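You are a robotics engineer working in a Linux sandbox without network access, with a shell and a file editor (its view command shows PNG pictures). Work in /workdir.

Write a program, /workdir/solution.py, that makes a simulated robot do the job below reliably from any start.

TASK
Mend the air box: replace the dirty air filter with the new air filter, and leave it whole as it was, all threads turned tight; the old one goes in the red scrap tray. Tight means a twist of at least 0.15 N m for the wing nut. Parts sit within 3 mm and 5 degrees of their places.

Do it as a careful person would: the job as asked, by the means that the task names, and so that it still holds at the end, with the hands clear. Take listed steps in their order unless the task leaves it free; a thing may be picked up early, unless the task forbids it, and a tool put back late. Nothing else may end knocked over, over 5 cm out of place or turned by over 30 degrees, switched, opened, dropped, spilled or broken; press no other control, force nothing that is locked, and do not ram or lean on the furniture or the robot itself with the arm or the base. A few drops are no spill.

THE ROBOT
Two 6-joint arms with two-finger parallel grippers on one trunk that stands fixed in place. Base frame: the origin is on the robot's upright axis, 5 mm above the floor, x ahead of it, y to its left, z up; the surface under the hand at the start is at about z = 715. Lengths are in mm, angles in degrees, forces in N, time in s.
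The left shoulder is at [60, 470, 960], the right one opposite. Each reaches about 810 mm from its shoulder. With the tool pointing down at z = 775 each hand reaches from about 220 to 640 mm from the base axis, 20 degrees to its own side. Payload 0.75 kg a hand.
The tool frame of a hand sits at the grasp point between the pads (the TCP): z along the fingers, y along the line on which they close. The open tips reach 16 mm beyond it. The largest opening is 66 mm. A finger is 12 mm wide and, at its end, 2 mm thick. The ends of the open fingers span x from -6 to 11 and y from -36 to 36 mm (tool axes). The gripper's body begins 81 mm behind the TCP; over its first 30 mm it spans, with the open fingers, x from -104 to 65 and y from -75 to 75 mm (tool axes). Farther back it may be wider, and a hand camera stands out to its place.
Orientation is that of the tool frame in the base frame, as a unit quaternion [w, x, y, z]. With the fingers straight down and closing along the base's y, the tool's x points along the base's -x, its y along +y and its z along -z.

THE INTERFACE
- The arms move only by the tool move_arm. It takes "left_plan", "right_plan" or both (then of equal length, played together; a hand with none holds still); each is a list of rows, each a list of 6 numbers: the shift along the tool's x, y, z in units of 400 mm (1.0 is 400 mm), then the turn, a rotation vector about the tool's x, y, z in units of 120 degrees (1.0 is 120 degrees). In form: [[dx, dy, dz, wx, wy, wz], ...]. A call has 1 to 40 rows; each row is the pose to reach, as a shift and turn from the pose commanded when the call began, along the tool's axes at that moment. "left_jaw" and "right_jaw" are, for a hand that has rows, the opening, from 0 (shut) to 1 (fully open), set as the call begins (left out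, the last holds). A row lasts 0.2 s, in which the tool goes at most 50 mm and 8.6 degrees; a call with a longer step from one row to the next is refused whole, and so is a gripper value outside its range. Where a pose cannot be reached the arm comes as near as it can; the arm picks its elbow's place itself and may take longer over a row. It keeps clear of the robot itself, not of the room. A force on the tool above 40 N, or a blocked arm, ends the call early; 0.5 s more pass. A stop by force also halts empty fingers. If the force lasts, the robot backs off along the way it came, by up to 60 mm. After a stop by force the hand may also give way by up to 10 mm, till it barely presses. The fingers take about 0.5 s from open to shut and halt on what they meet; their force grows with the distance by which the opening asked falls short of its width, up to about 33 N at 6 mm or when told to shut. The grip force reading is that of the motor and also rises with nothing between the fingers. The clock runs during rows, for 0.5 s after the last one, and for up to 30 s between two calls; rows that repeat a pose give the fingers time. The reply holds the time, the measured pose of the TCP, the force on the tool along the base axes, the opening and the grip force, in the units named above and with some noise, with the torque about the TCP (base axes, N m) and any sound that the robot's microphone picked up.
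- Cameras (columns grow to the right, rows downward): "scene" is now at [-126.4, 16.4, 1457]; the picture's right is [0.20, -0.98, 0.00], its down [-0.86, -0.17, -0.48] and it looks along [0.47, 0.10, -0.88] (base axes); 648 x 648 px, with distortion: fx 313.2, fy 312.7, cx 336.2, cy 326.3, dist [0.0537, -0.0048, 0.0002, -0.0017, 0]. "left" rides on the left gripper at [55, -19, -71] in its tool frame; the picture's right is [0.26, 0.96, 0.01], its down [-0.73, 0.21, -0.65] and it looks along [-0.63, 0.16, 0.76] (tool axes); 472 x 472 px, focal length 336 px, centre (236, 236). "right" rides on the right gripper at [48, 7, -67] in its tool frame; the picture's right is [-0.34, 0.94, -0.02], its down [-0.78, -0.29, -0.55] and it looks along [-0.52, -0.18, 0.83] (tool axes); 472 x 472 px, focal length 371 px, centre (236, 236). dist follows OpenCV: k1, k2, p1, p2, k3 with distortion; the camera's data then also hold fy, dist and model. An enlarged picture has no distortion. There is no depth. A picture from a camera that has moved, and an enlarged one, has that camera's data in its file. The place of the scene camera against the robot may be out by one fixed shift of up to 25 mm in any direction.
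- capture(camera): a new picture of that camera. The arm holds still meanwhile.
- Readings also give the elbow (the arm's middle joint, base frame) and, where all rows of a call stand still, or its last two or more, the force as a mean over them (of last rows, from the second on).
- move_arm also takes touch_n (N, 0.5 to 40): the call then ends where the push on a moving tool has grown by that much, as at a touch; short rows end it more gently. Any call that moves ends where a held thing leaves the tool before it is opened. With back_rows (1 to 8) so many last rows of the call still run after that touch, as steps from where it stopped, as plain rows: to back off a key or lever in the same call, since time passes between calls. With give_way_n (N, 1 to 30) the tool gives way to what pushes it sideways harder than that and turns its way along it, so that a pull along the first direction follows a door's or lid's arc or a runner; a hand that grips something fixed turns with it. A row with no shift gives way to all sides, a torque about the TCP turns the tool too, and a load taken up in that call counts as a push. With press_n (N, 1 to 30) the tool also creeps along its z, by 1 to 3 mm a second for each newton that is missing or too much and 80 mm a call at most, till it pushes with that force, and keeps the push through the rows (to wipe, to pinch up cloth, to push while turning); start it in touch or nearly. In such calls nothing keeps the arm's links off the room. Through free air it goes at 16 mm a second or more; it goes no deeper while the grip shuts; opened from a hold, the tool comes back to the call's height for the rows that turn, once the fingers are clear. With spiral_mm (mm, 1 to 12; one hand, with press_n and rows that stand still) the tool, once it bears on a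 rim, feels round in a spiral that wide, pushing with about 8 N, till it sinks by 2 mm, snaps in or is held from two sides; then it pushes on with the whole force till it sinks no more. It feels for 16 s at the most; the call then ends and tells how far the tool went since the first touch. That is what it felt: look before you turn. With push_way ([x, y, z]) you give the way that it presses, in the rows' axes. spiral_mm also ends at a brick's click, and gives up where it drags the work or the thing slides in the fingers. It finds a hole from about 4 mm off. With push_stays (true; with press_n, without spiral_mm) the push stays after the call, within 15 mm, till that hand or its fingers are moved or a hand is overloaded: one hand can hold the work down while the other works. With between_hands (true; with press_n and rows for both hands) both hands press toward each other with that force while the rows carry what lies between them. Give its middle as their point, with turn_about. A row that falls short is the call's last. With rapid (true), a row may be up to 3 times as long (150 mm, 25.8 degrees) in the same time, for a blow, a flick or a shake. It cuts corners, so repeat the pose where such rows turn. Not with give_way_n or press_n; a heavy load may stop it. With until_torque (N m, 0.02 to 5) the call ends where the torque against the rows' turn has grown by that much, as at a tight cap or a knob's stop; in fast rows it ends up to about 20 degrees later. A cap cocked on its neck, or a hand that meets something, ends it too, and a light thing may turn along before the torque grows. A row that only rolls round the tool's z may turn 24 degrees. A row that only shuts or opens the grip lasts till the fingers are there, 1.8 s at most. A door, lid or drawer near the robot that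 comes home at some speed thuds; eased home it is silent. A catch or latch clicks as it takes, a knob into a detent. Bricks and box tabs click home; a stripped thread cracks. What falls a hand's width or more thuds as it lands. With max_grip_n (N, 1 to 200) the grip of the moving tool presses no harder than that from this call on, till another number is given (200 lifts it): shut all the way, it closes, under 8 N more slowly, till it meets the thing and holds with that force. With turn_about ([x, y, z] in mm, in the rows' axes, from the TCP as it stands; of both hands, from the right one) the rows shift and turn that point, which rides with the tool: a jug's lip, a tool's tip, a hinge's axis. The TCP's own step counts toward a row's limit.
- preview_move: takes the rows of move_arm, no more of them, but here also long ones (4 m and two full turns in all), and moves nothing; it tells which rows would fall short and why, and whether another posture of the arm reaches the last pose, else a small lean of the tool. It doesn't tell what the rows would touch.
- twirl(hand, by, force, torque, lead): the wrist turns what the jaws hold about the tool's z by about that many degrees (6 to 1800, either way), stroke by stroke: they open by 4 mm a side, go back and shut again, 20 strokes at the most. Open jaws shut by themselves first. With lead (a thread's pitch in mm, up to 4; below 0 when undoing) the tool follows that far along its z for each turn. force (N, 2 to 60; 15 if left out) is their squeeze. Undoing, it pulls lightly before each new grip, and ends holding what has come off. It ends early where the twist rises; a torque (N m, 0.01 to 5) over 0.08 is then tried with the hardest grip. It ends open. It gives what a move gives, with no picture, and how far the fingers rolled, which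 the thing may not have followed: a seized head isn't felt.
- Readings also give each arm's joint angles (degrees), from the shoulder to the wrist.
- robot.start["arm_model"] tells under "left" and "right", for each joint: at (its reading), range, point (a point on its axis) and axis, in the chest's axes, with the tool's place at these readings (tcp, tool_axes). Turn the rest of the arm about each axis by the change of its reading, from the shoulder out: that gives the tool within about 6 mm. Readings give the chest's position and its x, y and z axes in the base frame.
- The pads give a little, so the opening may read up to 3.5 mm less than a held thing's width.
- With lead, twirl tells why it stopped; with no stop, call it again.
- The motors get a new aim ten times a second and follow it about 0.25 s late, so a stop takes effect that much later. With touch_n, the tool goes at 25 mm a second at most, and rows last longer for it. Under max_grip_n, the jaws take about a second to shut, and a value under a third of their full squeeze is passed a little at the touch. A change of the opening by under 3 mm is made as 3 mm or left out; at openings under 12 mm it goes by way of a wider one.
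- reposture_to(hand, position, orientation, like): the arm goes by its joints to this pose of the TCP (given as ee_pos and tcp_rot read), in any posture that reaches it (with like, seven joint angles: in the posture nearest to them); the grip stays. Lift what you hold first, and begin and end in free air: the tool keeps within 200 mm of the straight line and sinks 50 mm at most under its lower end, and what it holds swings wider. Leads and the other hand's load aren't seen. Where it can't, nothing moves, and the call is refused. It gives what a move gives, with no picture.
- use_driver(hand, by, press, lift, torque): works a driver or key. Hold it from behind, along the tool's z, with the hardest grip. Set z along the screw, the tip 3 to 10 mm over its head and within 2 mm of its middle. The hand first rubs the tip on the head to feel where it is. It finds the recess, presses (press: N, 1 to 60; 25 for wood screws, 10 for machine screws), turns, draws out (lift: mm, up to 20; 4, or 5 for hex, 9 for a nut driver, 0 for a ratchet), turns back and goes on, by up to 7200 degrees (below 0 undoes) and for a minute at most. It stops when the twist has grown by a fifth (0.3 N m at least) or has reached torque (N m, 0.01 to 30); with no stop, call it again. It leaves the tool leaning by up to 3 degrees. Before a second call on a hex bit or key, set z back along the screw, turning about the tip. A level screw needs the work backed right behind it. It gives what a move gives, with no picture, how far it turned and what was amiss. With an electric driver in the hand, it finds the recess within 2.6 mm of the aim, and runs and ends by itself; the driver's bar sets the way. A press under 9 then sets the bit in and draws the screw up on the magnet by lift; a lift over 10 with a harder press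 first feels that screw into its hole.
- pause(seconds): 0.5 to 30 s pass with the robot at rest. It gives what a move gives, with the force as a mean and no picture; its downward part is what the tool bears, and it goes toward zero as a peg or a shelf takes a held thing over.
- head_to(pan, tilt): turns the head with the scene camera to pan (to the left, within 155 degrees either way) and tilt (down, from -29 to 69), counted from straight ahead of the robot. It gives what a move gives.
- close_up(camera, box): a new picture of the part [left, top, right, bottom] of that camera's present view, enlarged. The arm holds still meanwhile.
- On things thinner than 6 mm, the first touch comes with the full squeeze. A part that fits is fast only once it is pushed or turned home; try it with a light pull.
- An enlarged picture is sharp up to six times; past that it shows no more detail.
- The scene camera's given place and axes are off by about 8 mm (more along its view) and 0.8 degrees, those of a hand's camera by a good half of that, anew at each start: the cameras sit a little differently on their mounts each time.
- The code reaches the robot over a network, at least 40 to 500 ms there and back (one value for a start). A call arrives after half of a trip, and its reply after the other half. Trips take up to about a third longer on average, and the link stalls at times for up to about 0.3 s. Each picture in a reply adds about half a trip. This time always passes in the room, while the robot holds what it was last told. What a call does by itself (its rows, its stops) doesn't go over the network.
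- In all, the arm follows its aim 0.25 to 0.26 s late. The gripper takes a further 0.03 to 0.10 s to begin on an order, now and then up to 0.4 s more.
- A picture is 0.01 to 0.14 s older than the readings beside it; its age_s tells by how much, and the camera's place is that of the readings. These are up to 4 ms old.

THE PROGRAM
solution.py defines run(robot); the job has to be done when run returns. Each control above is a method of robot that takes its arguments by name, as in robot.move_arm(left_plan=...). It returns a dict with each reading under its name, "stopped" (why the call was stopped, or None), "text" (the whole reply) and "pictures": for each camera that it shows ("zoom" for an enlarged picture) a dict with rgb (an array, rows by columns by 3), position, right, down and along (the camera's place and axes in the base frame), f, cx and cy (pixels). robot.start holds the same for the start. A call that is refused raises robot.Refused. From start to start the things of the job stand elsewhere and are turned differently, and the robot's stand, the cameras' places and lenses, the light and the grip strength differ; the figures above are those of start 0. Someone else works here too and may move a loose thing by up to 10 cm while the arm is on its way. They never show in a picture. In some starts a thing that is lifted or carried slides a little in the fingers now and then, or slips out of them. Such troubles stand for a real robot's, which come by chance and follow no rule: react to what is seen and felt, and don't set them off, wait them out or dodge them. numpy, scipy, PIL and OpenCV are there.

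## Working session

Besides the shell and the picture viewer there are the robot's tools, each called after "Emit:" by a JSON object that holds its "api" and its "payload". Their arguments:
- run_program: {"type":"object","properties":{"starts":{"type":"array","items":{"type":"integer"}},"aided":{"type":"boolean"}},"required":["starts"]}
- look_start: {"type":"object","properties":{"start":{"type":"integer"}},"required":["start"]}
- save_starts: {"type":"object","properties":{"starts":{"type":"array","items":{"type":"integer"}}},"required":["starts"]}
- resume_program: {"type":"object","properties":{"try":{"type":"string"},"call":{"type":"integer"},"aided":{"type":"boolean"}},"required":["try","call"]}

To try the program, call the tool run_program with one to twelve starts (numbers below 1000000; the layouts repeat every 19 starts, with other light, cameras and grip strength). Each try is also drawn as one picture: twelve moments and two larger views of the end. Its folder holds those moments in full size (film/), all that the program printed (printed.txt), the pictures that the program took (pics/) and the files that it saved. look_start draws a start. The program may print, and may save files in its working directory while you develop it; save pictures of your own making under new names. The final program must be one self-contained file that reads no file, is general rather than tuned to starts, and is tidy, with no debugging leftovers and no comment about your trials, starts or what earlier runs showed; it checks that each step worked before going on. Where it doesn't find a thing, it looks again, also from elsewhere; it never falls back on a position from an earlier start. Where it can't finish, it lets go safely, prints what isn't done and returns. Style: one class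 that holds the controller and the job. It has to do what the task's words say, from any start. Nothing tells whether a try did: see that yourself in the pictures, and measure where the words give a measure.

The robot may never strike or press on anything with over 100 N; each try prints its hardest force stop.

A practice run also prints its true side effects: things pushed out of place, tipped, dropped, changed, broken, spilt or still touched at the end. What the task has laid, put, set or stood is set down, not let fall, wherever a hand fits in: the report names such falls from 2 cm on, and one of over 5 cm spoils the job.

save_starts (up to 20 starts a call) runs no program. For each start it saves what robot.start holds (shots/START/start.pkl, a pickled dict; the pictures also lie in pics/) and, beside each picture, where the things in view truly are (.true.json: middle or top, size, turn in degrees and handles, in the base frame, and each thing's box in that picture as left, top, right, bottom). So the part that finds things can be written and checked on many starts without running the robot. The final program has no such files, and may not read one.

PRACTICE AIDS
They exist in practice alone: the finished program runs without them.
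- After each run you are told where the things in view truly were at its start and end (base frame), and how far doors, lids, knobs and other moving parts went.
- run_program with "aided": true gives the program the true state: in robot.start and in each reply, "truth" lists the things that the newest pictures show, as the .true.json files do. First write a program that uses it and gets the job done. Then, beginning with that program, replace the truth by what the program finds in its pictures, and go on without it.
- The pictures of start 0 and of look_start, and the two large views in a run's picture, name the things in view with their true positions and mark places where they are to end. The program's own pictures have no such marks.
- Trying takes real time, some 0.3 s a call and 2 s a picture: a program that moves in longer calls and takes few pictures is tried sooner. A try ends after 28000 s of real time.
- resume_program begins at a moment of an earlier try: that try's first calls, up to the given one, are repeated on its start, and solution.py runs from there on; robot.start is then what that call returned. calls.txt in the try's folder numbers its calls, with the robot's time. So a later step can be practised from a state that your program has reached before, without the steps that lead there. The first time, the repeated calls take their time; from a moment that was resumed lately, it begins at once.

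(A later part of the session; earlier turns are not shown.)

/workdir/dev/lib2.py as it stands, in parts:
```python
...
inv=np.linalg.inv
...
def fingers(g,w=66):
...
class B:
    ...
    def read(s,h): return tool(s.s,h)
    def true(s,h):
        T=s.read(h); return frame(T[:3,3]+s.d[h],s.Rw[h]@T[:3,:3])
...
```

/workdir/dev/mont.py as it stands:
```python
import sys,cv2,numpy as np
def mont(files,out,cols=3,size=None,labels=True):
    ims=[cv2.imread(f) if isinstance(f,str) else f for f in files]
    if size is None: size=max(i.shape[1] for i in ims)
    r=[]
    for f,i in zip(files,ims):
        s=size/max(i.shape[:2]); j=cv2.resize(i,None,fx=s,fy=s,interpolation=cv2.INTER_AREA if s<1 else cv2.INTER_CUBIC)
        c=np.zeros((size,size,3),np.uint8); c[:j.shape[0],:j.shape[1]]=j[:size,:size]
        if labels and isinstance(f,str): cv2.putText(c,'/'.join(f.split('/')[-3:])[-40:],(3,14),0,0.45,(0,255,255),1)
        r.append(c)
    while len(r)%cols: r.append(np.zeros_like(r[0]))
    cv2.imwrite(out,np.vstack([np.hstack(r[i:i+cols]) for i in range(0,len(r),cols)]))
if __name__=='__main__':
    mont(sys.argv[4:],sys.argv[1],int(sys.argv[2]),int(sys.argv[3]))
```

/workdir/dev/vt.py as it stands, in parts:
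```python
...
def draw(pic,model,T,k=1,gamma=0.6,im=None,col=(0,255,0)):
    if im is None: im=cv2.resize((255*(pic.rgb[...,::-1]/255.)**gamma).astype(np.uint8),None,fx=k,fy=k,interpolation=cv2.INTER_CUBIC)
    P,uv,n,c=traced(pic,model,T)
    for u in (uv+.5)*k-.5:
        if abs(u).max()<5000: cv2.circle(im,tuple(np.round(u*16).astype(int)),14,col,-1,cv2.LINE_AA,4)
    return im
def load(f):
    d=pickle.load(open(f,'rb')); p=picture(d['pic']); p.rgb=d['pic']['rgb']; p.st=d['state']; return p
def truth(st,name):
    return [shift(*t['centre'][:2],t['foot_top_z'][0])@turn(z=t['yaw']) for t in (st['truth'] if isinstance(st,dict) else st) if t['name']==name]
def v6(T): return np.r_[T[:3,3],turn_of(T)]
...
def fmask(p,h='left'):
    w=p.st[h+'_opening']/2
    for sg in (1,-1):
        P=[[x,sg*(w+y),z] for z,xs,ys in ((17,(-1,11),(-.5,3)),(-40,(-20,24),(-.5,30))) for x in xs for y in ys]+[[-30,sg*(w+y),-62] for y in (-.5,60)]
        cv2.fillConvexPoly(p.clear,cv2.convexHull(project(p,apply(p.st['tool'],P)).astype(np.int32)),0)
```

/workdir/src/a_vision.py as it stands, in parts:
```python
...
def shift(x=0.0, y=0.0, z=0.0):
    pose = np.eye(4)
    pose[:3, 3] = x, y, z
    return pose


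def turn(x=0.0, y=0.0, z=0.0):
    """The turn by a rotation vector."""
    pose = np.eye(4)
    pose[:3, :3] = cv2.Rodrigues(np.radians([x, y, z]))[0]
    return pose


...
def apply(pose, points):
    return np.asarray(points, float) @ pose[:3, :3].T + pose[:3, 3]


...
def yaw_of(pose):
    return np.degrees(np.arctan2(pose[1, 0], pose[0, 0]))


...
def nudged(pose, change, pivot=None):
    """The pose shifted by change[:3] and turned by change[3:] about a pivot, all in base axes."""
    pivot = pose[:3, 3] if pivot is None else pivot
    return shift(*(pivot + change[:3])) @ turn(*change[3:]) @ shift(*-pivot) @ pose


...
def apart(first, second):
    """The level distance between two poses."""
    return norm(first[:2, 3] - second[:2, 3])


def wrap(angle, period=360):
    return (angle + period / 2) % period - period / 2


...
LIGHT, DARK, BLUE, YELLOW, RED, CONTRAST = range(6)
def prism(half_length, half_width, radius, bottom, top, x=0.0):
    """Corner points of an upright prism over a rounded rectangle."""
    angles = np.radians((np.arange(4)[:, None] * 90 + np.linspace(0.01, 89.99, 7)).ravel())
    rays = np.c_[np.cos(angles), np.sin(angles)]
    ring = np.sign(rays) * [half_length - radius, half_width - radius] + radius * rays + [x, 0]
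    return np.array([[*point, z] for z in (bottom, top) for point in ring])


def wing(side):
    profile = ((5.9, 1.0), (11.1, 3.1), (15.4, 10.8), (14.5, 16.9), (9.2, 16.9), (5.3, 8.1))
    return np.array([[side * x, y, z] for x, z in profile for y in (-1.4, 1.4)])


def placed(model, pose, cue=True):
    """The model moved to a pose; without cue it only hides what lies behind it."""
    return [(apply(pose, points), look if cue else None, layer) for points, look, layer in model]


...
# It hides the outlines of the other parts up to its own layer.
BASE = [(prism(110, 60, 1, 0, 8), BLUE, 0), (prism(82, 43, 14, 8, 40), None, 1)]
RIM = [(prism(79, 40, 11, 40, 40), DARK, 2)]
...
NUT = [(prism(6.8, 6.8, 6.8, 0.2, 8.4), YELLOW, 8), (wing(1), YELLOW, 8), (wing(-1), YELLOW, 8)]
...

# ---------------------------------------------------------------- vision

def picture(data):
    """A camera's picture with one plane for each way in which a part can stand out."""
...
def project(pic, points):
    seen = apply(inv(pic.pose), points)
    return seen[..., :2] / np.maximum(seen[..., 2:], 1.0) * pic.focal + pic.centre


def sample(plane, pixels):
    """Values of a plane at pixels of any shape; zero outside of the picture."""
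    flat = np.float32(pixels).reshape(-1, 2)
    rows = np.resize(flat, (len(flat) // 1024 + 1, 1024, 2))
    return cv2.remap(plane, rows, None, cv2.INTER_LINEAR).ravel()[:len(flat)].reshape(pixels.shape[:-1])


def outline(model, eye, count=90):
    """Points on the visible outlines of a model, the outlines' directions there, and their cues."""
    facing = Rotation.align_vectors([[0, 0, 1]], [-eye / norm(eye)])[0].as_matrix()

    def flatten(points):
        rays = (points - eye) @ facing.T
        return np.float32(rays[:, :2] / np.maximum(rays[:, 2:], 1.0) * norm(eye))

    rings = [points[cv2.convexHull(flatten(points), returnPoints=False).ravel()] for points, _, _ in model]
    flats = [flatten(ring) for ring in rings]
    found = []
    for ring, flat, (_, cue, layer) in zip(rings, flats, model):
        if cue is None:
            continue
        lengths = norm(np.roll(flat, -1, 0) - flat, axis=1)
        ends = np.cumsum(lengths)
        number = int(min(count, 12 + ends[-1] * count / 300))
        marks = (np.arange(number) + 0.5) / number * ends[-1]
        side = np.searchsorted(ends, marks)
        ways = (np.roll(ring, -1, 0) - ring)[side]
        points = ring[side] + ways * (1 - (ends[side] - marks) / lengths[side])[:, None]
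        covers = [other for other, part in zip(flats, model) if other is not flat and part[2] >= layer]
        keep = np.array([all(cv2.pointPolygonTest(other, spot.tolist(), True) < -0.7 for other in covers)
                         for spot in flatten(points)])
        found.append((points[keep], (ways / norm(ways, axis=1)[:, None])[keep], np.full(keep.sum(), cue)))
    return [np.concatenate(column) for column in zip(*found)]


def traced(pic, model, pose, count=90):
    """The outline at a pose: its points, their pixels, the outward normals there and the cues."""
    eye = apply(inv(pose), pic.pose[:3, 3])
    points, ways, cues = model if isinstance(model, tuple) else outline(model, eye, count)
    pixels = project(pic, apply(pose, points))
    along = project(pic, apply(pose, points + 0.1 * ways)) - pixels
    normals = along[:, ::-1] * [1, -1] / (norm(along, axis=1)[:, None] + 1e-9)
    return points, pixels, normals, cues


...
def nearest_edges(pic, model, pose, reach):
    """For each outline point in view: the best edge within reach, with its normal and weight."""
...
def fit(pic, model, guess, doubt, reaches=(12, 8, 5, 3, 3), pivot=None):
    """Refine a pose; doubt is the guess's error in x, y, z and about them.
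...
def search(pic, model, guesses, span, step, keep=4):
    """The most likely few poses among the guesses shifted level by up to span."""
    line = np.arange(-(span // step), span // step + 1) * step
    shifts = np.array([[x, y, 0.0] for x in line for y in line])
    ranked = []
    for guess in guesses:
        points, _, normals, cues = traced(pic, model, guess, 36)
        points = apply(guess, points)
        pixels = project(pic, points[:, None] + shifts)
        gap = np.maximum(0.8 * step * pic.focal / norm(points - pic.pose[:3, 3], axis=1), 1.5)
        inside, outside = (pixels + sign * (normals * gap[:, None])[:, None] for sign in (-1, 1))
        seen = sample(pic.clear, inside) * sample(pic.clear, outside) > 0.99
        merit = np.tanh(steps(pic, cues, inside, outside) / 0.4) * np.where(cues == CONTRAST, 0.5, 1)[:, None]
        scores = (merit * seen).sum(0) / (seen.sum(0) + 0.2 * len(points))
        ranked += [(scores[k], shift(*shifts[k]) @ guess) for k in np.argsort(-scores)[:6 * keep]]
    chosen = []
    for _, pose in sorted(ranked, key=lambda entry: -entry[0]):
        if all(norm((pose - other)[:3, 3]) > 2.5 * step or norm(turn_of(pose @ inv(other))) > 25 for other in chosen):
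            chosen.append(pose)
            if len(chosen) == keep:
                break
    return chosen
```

View /workdir/dev/m1.png

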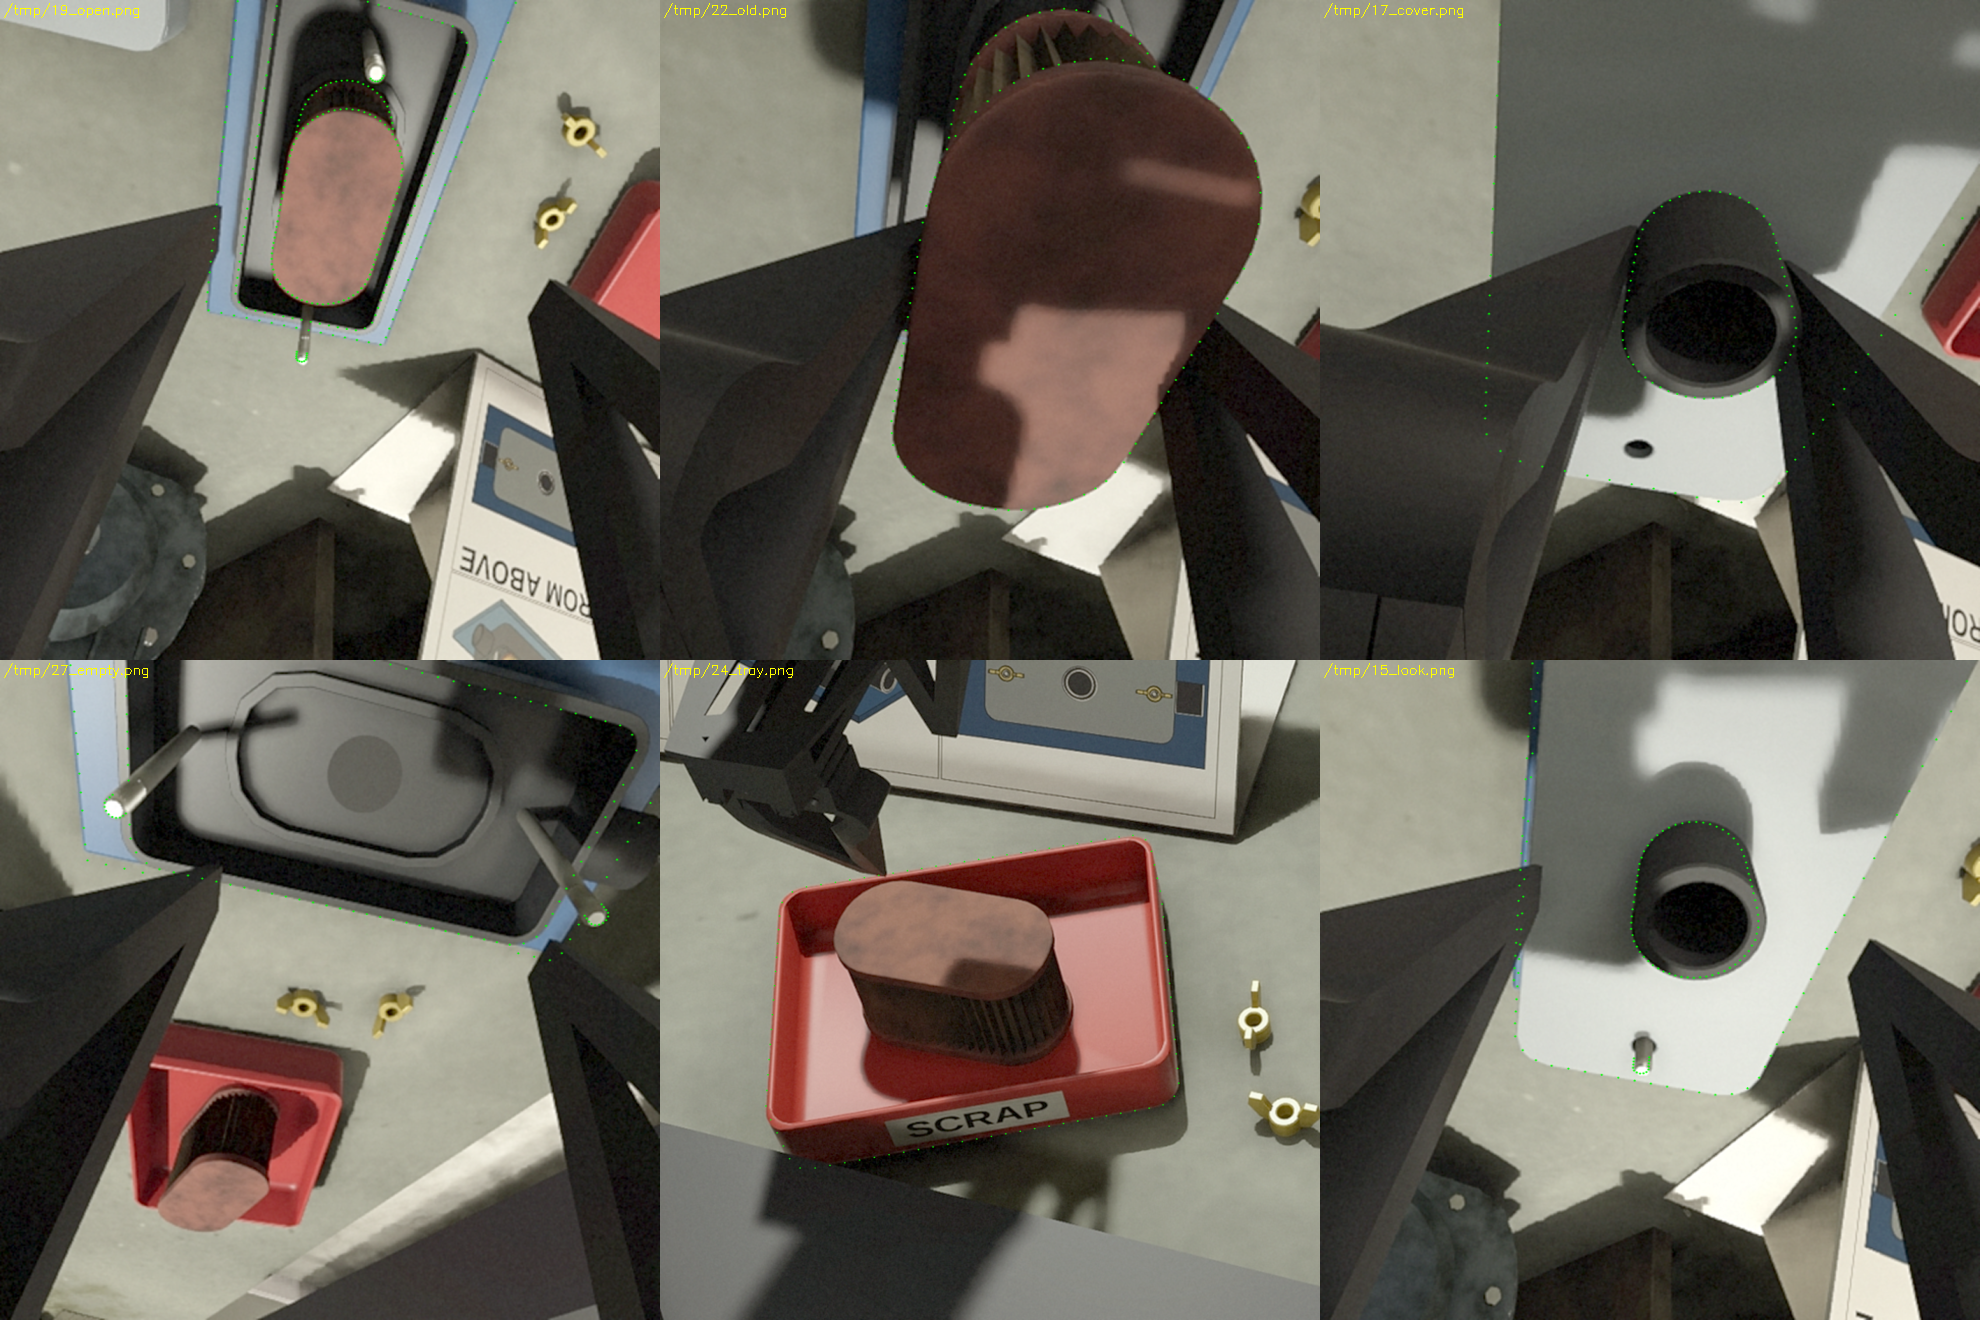

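```bash
cd /workdir; python3 - <<'E'
s=open('src/a_vision.py').read()
s=s.replace("def outline(model, eye, count=90):","def outline(model, eye, spacing):").replace("number = int(min(count, 12 + ends[-1] * count / 300))","number = int((ends[-1] + 40) / spacing)")
s=s.replace("def traced(pic, model, pose, count=90):","def traced(pic, model, pose, spacing=3):").replace("outline(model, eye, count)","outline(model, eye, spacing)").replace("traced(pic, model, guess, 36)","traced(pic, model, guess, 4 + 1.5 * step)")
open('src/a_vision.py','w').write(s)
E
cat > dev/t10.py <<'E'
from vt import *
from scipy.optimize import least_squares
names='pa pb ph ca cb cr tr th hr ra rb rr rz sr fa fb ft fz ti'.split()
g0=np.array([110,60,8,82,43,14,15,66,4,79,40,11,40,2.7,45.5,23.5,5,56,12]); g=g0.copy()
def model(g,kind):
    pa,pb,ph,ca,cb,cr,tr,th,hr,ra,rb,rr,rz,sr,fa,fb,ft,fz,ti=g
    BASE=[(prism(pa,pb,1,0,ph),BLUE,0),(prism(82,43,14,8,40),None,1)]
    RIM=[(prism(ra,rb,rr,rz,rz),DARK,2)]
    STUD=[(np.vstack([prism(sr,sr,sr,83,90),prism(2,2,2,91,91)]),CONTRAST,7),(prism(3.5,3.5,3.5,81,82.5),None,7)]
    ST=placed(STUD,shift(64))+placed(STUD,shift(-64))
    FILTER=[(prism(fa,fb,fb,0,ft),RED,3),(prism(43,21,21,5,51),None,3),(prism(fa,fb,fb,fz-ft,fz),RED,4)]
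    COVER=[(prism(82,43,14,0,40),None,5),(prism(ca,cb,cr,40,40),CONTRAST,6),(prism(tr,tr,tr,40,th),DARK,9),(prism(ti,ti,ti,th,th),DARK,10)]
    HO=[(prism(hr,hr,hr,40,40,x),DARK,6.5) for x in (64,-64)]
    return dict(open=BASE+RIM+ST+placed(FILTER,shift(z=14)),empty=BASE+RIM+ST,filter=FILTER,cover=COVER+HO,shut=BASE+placed(COVER,shift(z=40))+ST,nuts=BASE+placed(COVER,shift(z=40))+placed(NUT,shift(64,0,80))+placed(NUT,shift(-64,0,80)))[kind]
D=[]
for f,kind,z in [('011_start3/19_open','open',0),('011_start3/20_open','open',0),('011_start3/21_old','open',0),('011_start3/22_old','filter',81),('011_start3/17_cover','cover',108),('011_start3/27_empty','empty',0),('011_start3/25_empty','empty',0),('011_start3/26_empty','empty',0),('011_start3/28_empty','empty',0),('011_start3/14_look','shut',0),('011_start3/15_look','shut',0),('010_start3/01_look','nuts',0),('010_start3/02_look','nuts',0),('009_start3/01_look','nuts',0),('009_start3/12_look','shut',0)]:
    p=load(f'/workdir/runs/'+f+'.pkl'); T=p.st['box']@shift(z=z); fmask(p); m=model(g,kind)
    c=search(p,m,[T@turn(z=a) for a in (-4,0,4)],15,2.5,3)+[T]
    T1,q=max((fit(p,m,x,[5,5,5,3,3,5],(20,12,8,5,3,3)) for x in c),key=lambda x:x[1]); D.append([p,T1,kind]); print(f,v6(inv(T)@T1),q)
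for it in range(3):
    E=[]
    for p,T,kind in D:
        m=model(g,kind); e=[]
        for i in range(len(m)):
            if m[i][1] is None: continue
            mm=[(a,b if j==i else None,c) for j,(a,b,c) in enumerate(m)]
            try: e.append((i,)+nearest_edges(p,mm,T,4))
            except Exception as x: pass
        E.append(e)
    def res1(g,k,x):
        p,T,kind=D[k]; m=model(g,kind); T=nudged(T,x); out=[]
        for i,P,e,n,w in E[k]:
            if not len(P): continue
            W=apply(T,m[i][0]); eye=p.pose[:3,3]; fl=lambda W:np.float32(W[:,:2]/-W[:,2:]*300)
            h=cv2.convexHull(fl(W-eye)); r=np.c_[(e-p.centre)/p.focal,np.ones(len(e))]@p.pose[:3,:3].T
            out.append(w*np.array([cv2.pointPolygonTest(h,u.tolist(),True) for u in fl(r)])*abs(r[:,2])/norm(r,axis=1))
        return np.concatenate(out)
    X=np.zeros((len(D),6))
    for gn in range(3):
        n=len(g)+6*len(D); A=np.zeros((n,n)); b=np.zeros(n)
        for k in range(len(D)):
            r=res1(g,k,X[k]); J=np.zeros((len(r),n))
            for j in range(len(g)): J[:,j]=(res1(g+.05*np.eye(len(g))[j],k,X[k])-r)/.05
            for j in range(6): J[:,len(g)+6*k+j]=(res1(g,k,X[k]+.05*np.eye(6)[j])-r)/.05
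            W=1/(1+r**2)**1.5; A+=J.T*W@J; b+=J.T@(W*r)
        L=np.r_[np.ones(len(g)),np.full(6*len(D),.1)]; d=-np.linalg.solve(A+np.diag(L),b+L*np.r_[g-g0,X.ravel()]); g=g+d[:len(g)]; X+=d[len(g):].reshape(-1,6)
    qs=[]
    for d,x in zip(D,X): d[1],q=fit(d[0],model(g,d[2]),nudged(d[1],x),[5,5,5,3,3,5],(6,4,3,3)); qs.append(q)
    print(dict(zip(names,g.round(1).tolist())),np.array(qs))
fs=[]
for i in (2,4,5,10,12,14):
    p,T1,k=D[i]; cv2.imwrite(f'/tmp/{i}.png',draw(p,model(g,k),T1,2)); fs.append(f'/tmp/{i}.png')
for p,T,k in D: print(k,v6(inv(p.st['box'])@T))
mont(fs,'/workdir/dev/m1.png',3,560)
E
cd dev; python3 t10.py | tail -20
```

```text
009_start3/01_look [-8.44 -3.51 -1.34 -1.93  1.98 -3.66] 0.90911365
009_start3/12_look [ 3.13  3.91 -0.7   1.89 -1.21 -0.03] 0.75695443
{'pa': 109.5, 'pb': 59.2, 'ph': 10.2, 'ca': 81.8, 'cb': 42.6, 'cr': 12.5, 'tr': 14.8, 'th': 65.9, 'hr': 4.1, 'ra': 78.6, 'rb': 39.5, 'rr': 9.0, 'rz': 40.3, 'sr': 2.9, 'fa': 46.4, 'fb': 23.8, 'ft': 5.1, 'fz': 55.2, 'ti': 11.3} [0.87 0.9  0.78 0.84 0.94 0.8  0.92 0.87 0.92 0.95 0.94 0.95 0.95 0.95 0.85]
{'pa': 109.4, 'pb': 59.1, 'ph': 10.5, 'ca': 81.8, 'cb': 42.6, 'cr': 12.4, 'tr': 14.8, 'th': 65.9, 'hr': 4.1, 'ra': 78.5, 'rb': 39.4, 'rr': 8.8, 'rz': 40.2, 'sr': 3.0, 'fa': 46.5, 'fb': 23.9, 'ft': 5.2, 'fz': 54.9, 'ti': 11.3} [0.87 0.87 0.77 0.85 0.94 0.79 0.92 0.85 0.93 0.95 0.94 0.95 0.94 0.95 0.84]
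{'pa': 109.3, 'pb': 59.2, 'ph': 10.5, 'ca': 81.8, 'cb': 42.6, 'cr': 12.4, 'tr': 14.8, 'th': 65.8, 'hr': 4.1, 'ra': 78.5, 'rb': 39.4, 'rr': 8.9, 'rz': 39.9, 'sr': 3.0, 'fa': 46.5, 'fb': 23.8, 'ft': 5.2, 'fz': 54.8, 'ti': 11.3} [0.87 0.91 0.78 0.86 0.93 0.79 0.94 0.83 0.93 0.95 0.94 0.95 0.94 0.95 0.84]
open [-3.75  2.58 -2.39  0.59 -0.22 -0.1 ]
open [-1.19 -0.42 -1.17  0.44 -0.04 -0.32]
open [-0.72 -0.47 -0.41  0.89  0.36 -0.78]
filter [-0.26  0.27 80.43  0.67 -0.08 -0.35]
cover [  0.97  -1.13 108.38   0.77  -0.14  -0.58]
empty [-1.69  3.44 -1.38  1.62 -0.56 -0.21]
empty [-2.75  3.04 -2.45  1.    0.8  -0.14]
empty [-0.98  0.62 -0.78  1.64  0.12 -0.42]
empty [-3.13 -1.62 -0.35  0.3   0.77 -0.09]
shut [ 2.83  4.6   0.07  0.04 -0.88  0.7 ]
shut [-0.14 -0.35 -0.45  0.16 -0.08  0.05]
nuts [-7.34 -4.21  0.09 -1.91  1.69 -3.62]
nuts [-3.25  0.36  2.02  0.34  0.56 -0.39]
nuts [-7.54 -3.47 -0.3  -1.93  1.7  -3.61]
shut [ 3.01  3.19 -0.36  1.12 -0.97 -0.08]
```

View /workdir/dev/m1.png

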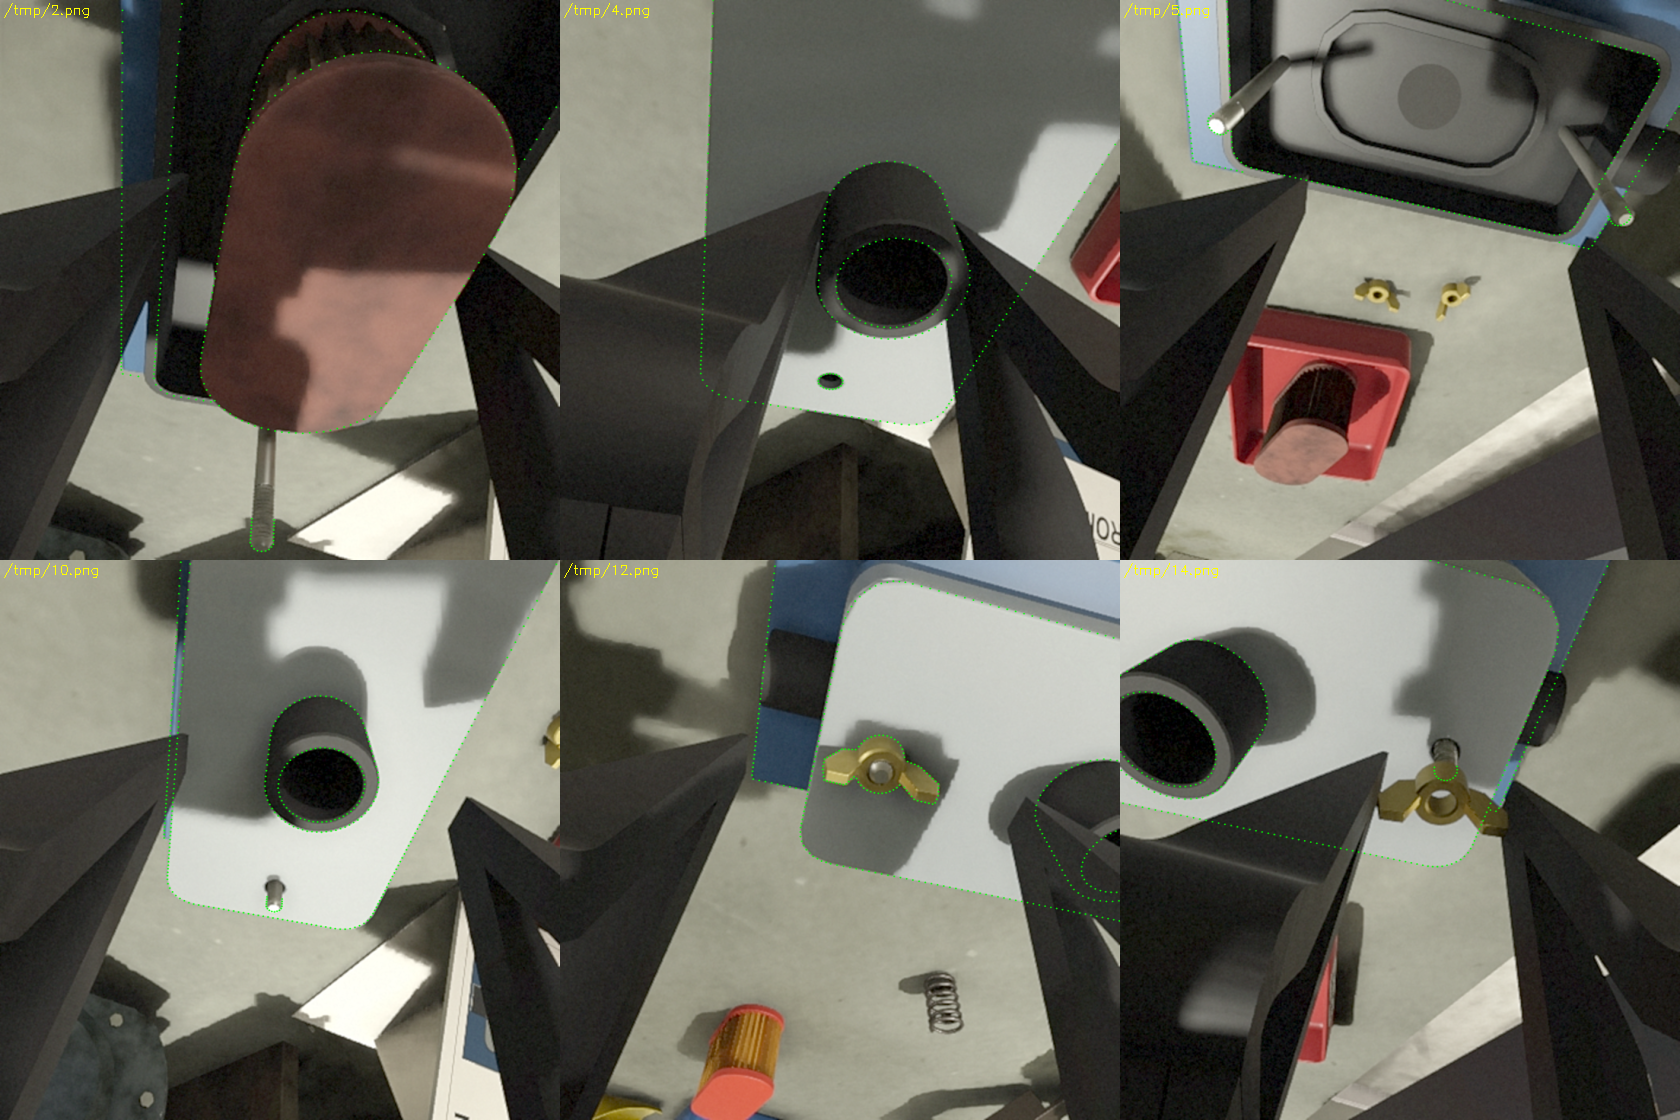

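```bash
cd /workdir; python3 - <<'E'
s=open('src/a_vision.py').read()
a=s.index("BASE = ["); b=s.index("# ---------------------------------------------------------------- vision")
s=s[:a]+'''BASE = [(prism(109.7, 59.5, 1, 0, 10), BLUE, 0), (prism(82, 43, 12.5, 10, 40), None, 1)]
RIM = [(prism(78.8, 39.6, 9, 40, 40), DARK, 2)]
FILTER = [(prism(46.6, 23.9, 23.9, 0, 5), RED, 3), (prism(43, 21, 21, 5, 50), None, 3),
          (prism(46.6, 23.9, 23.9, 50.2, 55.2), RED, 4)]
COVER = [(prism(82, 43, 12.5, 0, 40), None, 5), (prism(82, 42.8, 12.5, 40, 40), CONTRAST, 6),
         (prism(14.9, 14.9, 14.9, 40, 66), DARK, 10), (prism(11.3, 11.3, 11.3, 66, 66), DARK, 11)]
HOLES = [(prism(4.1, 4.1, 4.1, 40, 40, x), DARK, 7) for x in (-64, 64)]
STUD = [(np.vstack([prism(3, 3, 3, 3, 10), prism(2, 2, 2, 11, 11)]), CONTRAST, 8),
        (prism(3.5, 3.5, 3.5, 1, 2.5), None, 8)]
NUT = [(prism(6.8, 6.8, 6.8, 0.2, 8.4), YELLOW, 9), (wing(1), YELLOW, 9), (wing(-1), YELLOW, 9)]
TRAY = [(prism(80, 60, 10, 0, 35), RED, 0)]


'''+s[b:]
s=s.replace('''def placed(model''','''def fingers(opening):
    """Both fingers in the tool frame: their ends have outlines, the rest only hides."""
    def piece(side, *cuts):
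        return np.array([[x, side * (opening / 2 + y), z] for z, xs, ys in cuts for x in xs for y in ys])

    tip, neck = (16, (0.3, 10), (0, 1.5)), (-8, (-7.6, 15.3), (1.9, 11.3))
    collar, root = (-7, (-9, 17), (0, 13)), (-60, (-30, 20), (0, 55))
    return [part for side in (1, -1)
            for part in ((piece(side, tip, neck), DARK, 0), (piece(side, collar, root), None, 1))]


def placed(model''')
s=s.replace('''    eye = apply(inv(pose), pic.pose[:3, 3])
    points, ways, cues = model if isinstance(model, tuple) else outline(model, eye, spacing)
''','''    points, ways, cues = outline(model, apply(inv(pose), pic.pose[:3, 3]), spacing)
''')
s=s.replace('''def outline(''','''def hide(pic, model, pose):
    """Leave out of all matching what lies behind this model."""
    for points, _, _ in model:
        corners = np.int32(np.clip(project(pic, apply(pose, points)), -20000, 20000))
        cv2.fillConvexPoly(pic.clear, cv2.convexHull(corners), 0)


def outline(''')
open('src/a_vision.py','w').write(s)
E
cat >> dev/vt.py <<'E'
def shot(s):
    st=pickle.load(open(f'/workdir/shots/{s}/start.pkl','rb')); d=dict(st['pictures']['scene']); j=json.load(open(f'/workdir/shots/{s}/pics/000_scene.json'))
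    K=np.array([[d['f'],0,d['cx']],[0,j.get('fy',d['f']),d['cy']],[0,0,1]]); K2=K.copy(); K2[1,1]=d['f']
    d['rgb']=cv2.undistort(d['rgb'],K,np.array(j.get('dist',[0.]*5)),None,K2); p=picture(d); p.rgb=d['rgb']; p.st=st
    t=json.load(open(f'/workdir/shots/{s}/pics/000_scene.true.json')); p.tr=t if isinstance(t,list) else t.get('things',t)
    return p
E
cat > dev/t11.py <<'E'
from vt import *
SHUT=BASE+placed(COVER,shift(z=40))
for s in range(0,38,1):
    p=shot(s); o=''; t=time.time()
    for n,m in (('black air box',SHUT),('new air filter',FILTER),('red scrap tray',TRAY)):
        c=search(p,m,[shift(470,y,720)@turn(z=a) for y in (-270,270) for a in range(0,180,10)],270,8,4); T=truth(p.tr,n)
        if not T: o+=' -'; continue
        r=[i for i,x in enumerate(c) if apart(x,T[0])<50 and abs(wrap(yaw_of(x)-yaw_of(T[0]),180))<15]
        o+=f' {r[0] if r else "MISS"}'
    print(s,o,'%.1f'%(time.time()-t),end=' | ')
E
cd dev; python3 t11.py
```

```text
0  0 0 0 1.6 | 1  0 0 0 1.6 | 2  0 0 0 1.7 | 3  0 0 0 1.7 | 4  0 0 0 1.7 | 5  0 0 0 1.7 | 6  0 0 0 1.6 | 7  0 0 0 1.8 | 8  0 0 0 1.7 | 9  0 0 0 1.6 | 10  0 MISS 0 1.7 | 11  0 0 0 1.6 | 12  0 0 0 1.6 | 13  0 0 0 1.6 | 14  0 0 0 1.7 | 15  0 0 0 1.6 | 16  0 MISS 0 1.7 | 17  0 0 0 1.7 | 18  0 0 0 1.6 | 19  0 0 0 1.7 | 20  0 0 0 1.6 | 21  0 0 0 1.7 | 22  0 0 0 1.7 | 23  0 0 0 1.7 | 24  0 0 - 1.7 | 25  0 0 0 1.7 | 26  0 0 - 1.8 | 27  0 0 0 1.8 | 28  0 0 0 1.8 | 29  0 0 0 1.7 | 30  0 0 0 1.9 | 31  0 1 0 1.7 | 32  0 0 0 1.8 | 33  0 0 0 1.7 | 34  0 0 0 1.7 | 35  0 1 0 1.8 | 36  0 0 0 1.9 | 37  0 0 0 1.9 | 
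```

```bash
cd /workdir; cat > dev/t12.py <<'E'
from vt import *
ims=[]
for s in list(range(19))+[33]:
    p=shot(s); B=truth(p.tr,'black air box')[0]; z=B[2,3]
    X,Y=np.meshgrid(np.arange(160,760,4),np.arange(-560,560,4),indexing='ij'); G=np.dstack([X,Y,0*X+z]); uv=project(p,G)
    rgb=np.dstack([sample(c,uv) for c in p.colours]); F=np.dstack([sample(p.planes[c],uv) for c in (LIGHT,YELLOW,RED)])
    L=abs(apply(inv(B),G))[...,:2]-[110,60]; d=L.max(-1); ring=F[(d>20)&(d<90)&(X>260)]; ref=np.median(ring,0)
    odd=(abs(F-ref)/[.3,.12,.12]).max(-1)>1
    Fl=cv2.GaussianBlur(F[...,0],(0,0),1); gr=cv2.morphologyEx(Fl,cv2.MORPH_GRADIENT,np.ones((3,3)))>.12
    im=rgb[...,::-1].copy(); im[odd,2]=im[odd,2]*.6+100; im[gr&~odd,0]=255
    im=np.uint8(im[::-1,::-1]).copy(); cv2.putText(im,str(s),(3,14),0,.5,(0,255,255)); ims.append(cv2.resize(im,None,fx=1.6,fy=1.6))
cv2.imwrite('/workdir/dev/m1.png',np.vstack([np.hstack(ims[i:i+4]) for i in range(0,20,4)]))
E
cd dev; python3 t12.py
```

```text
(no output)
```

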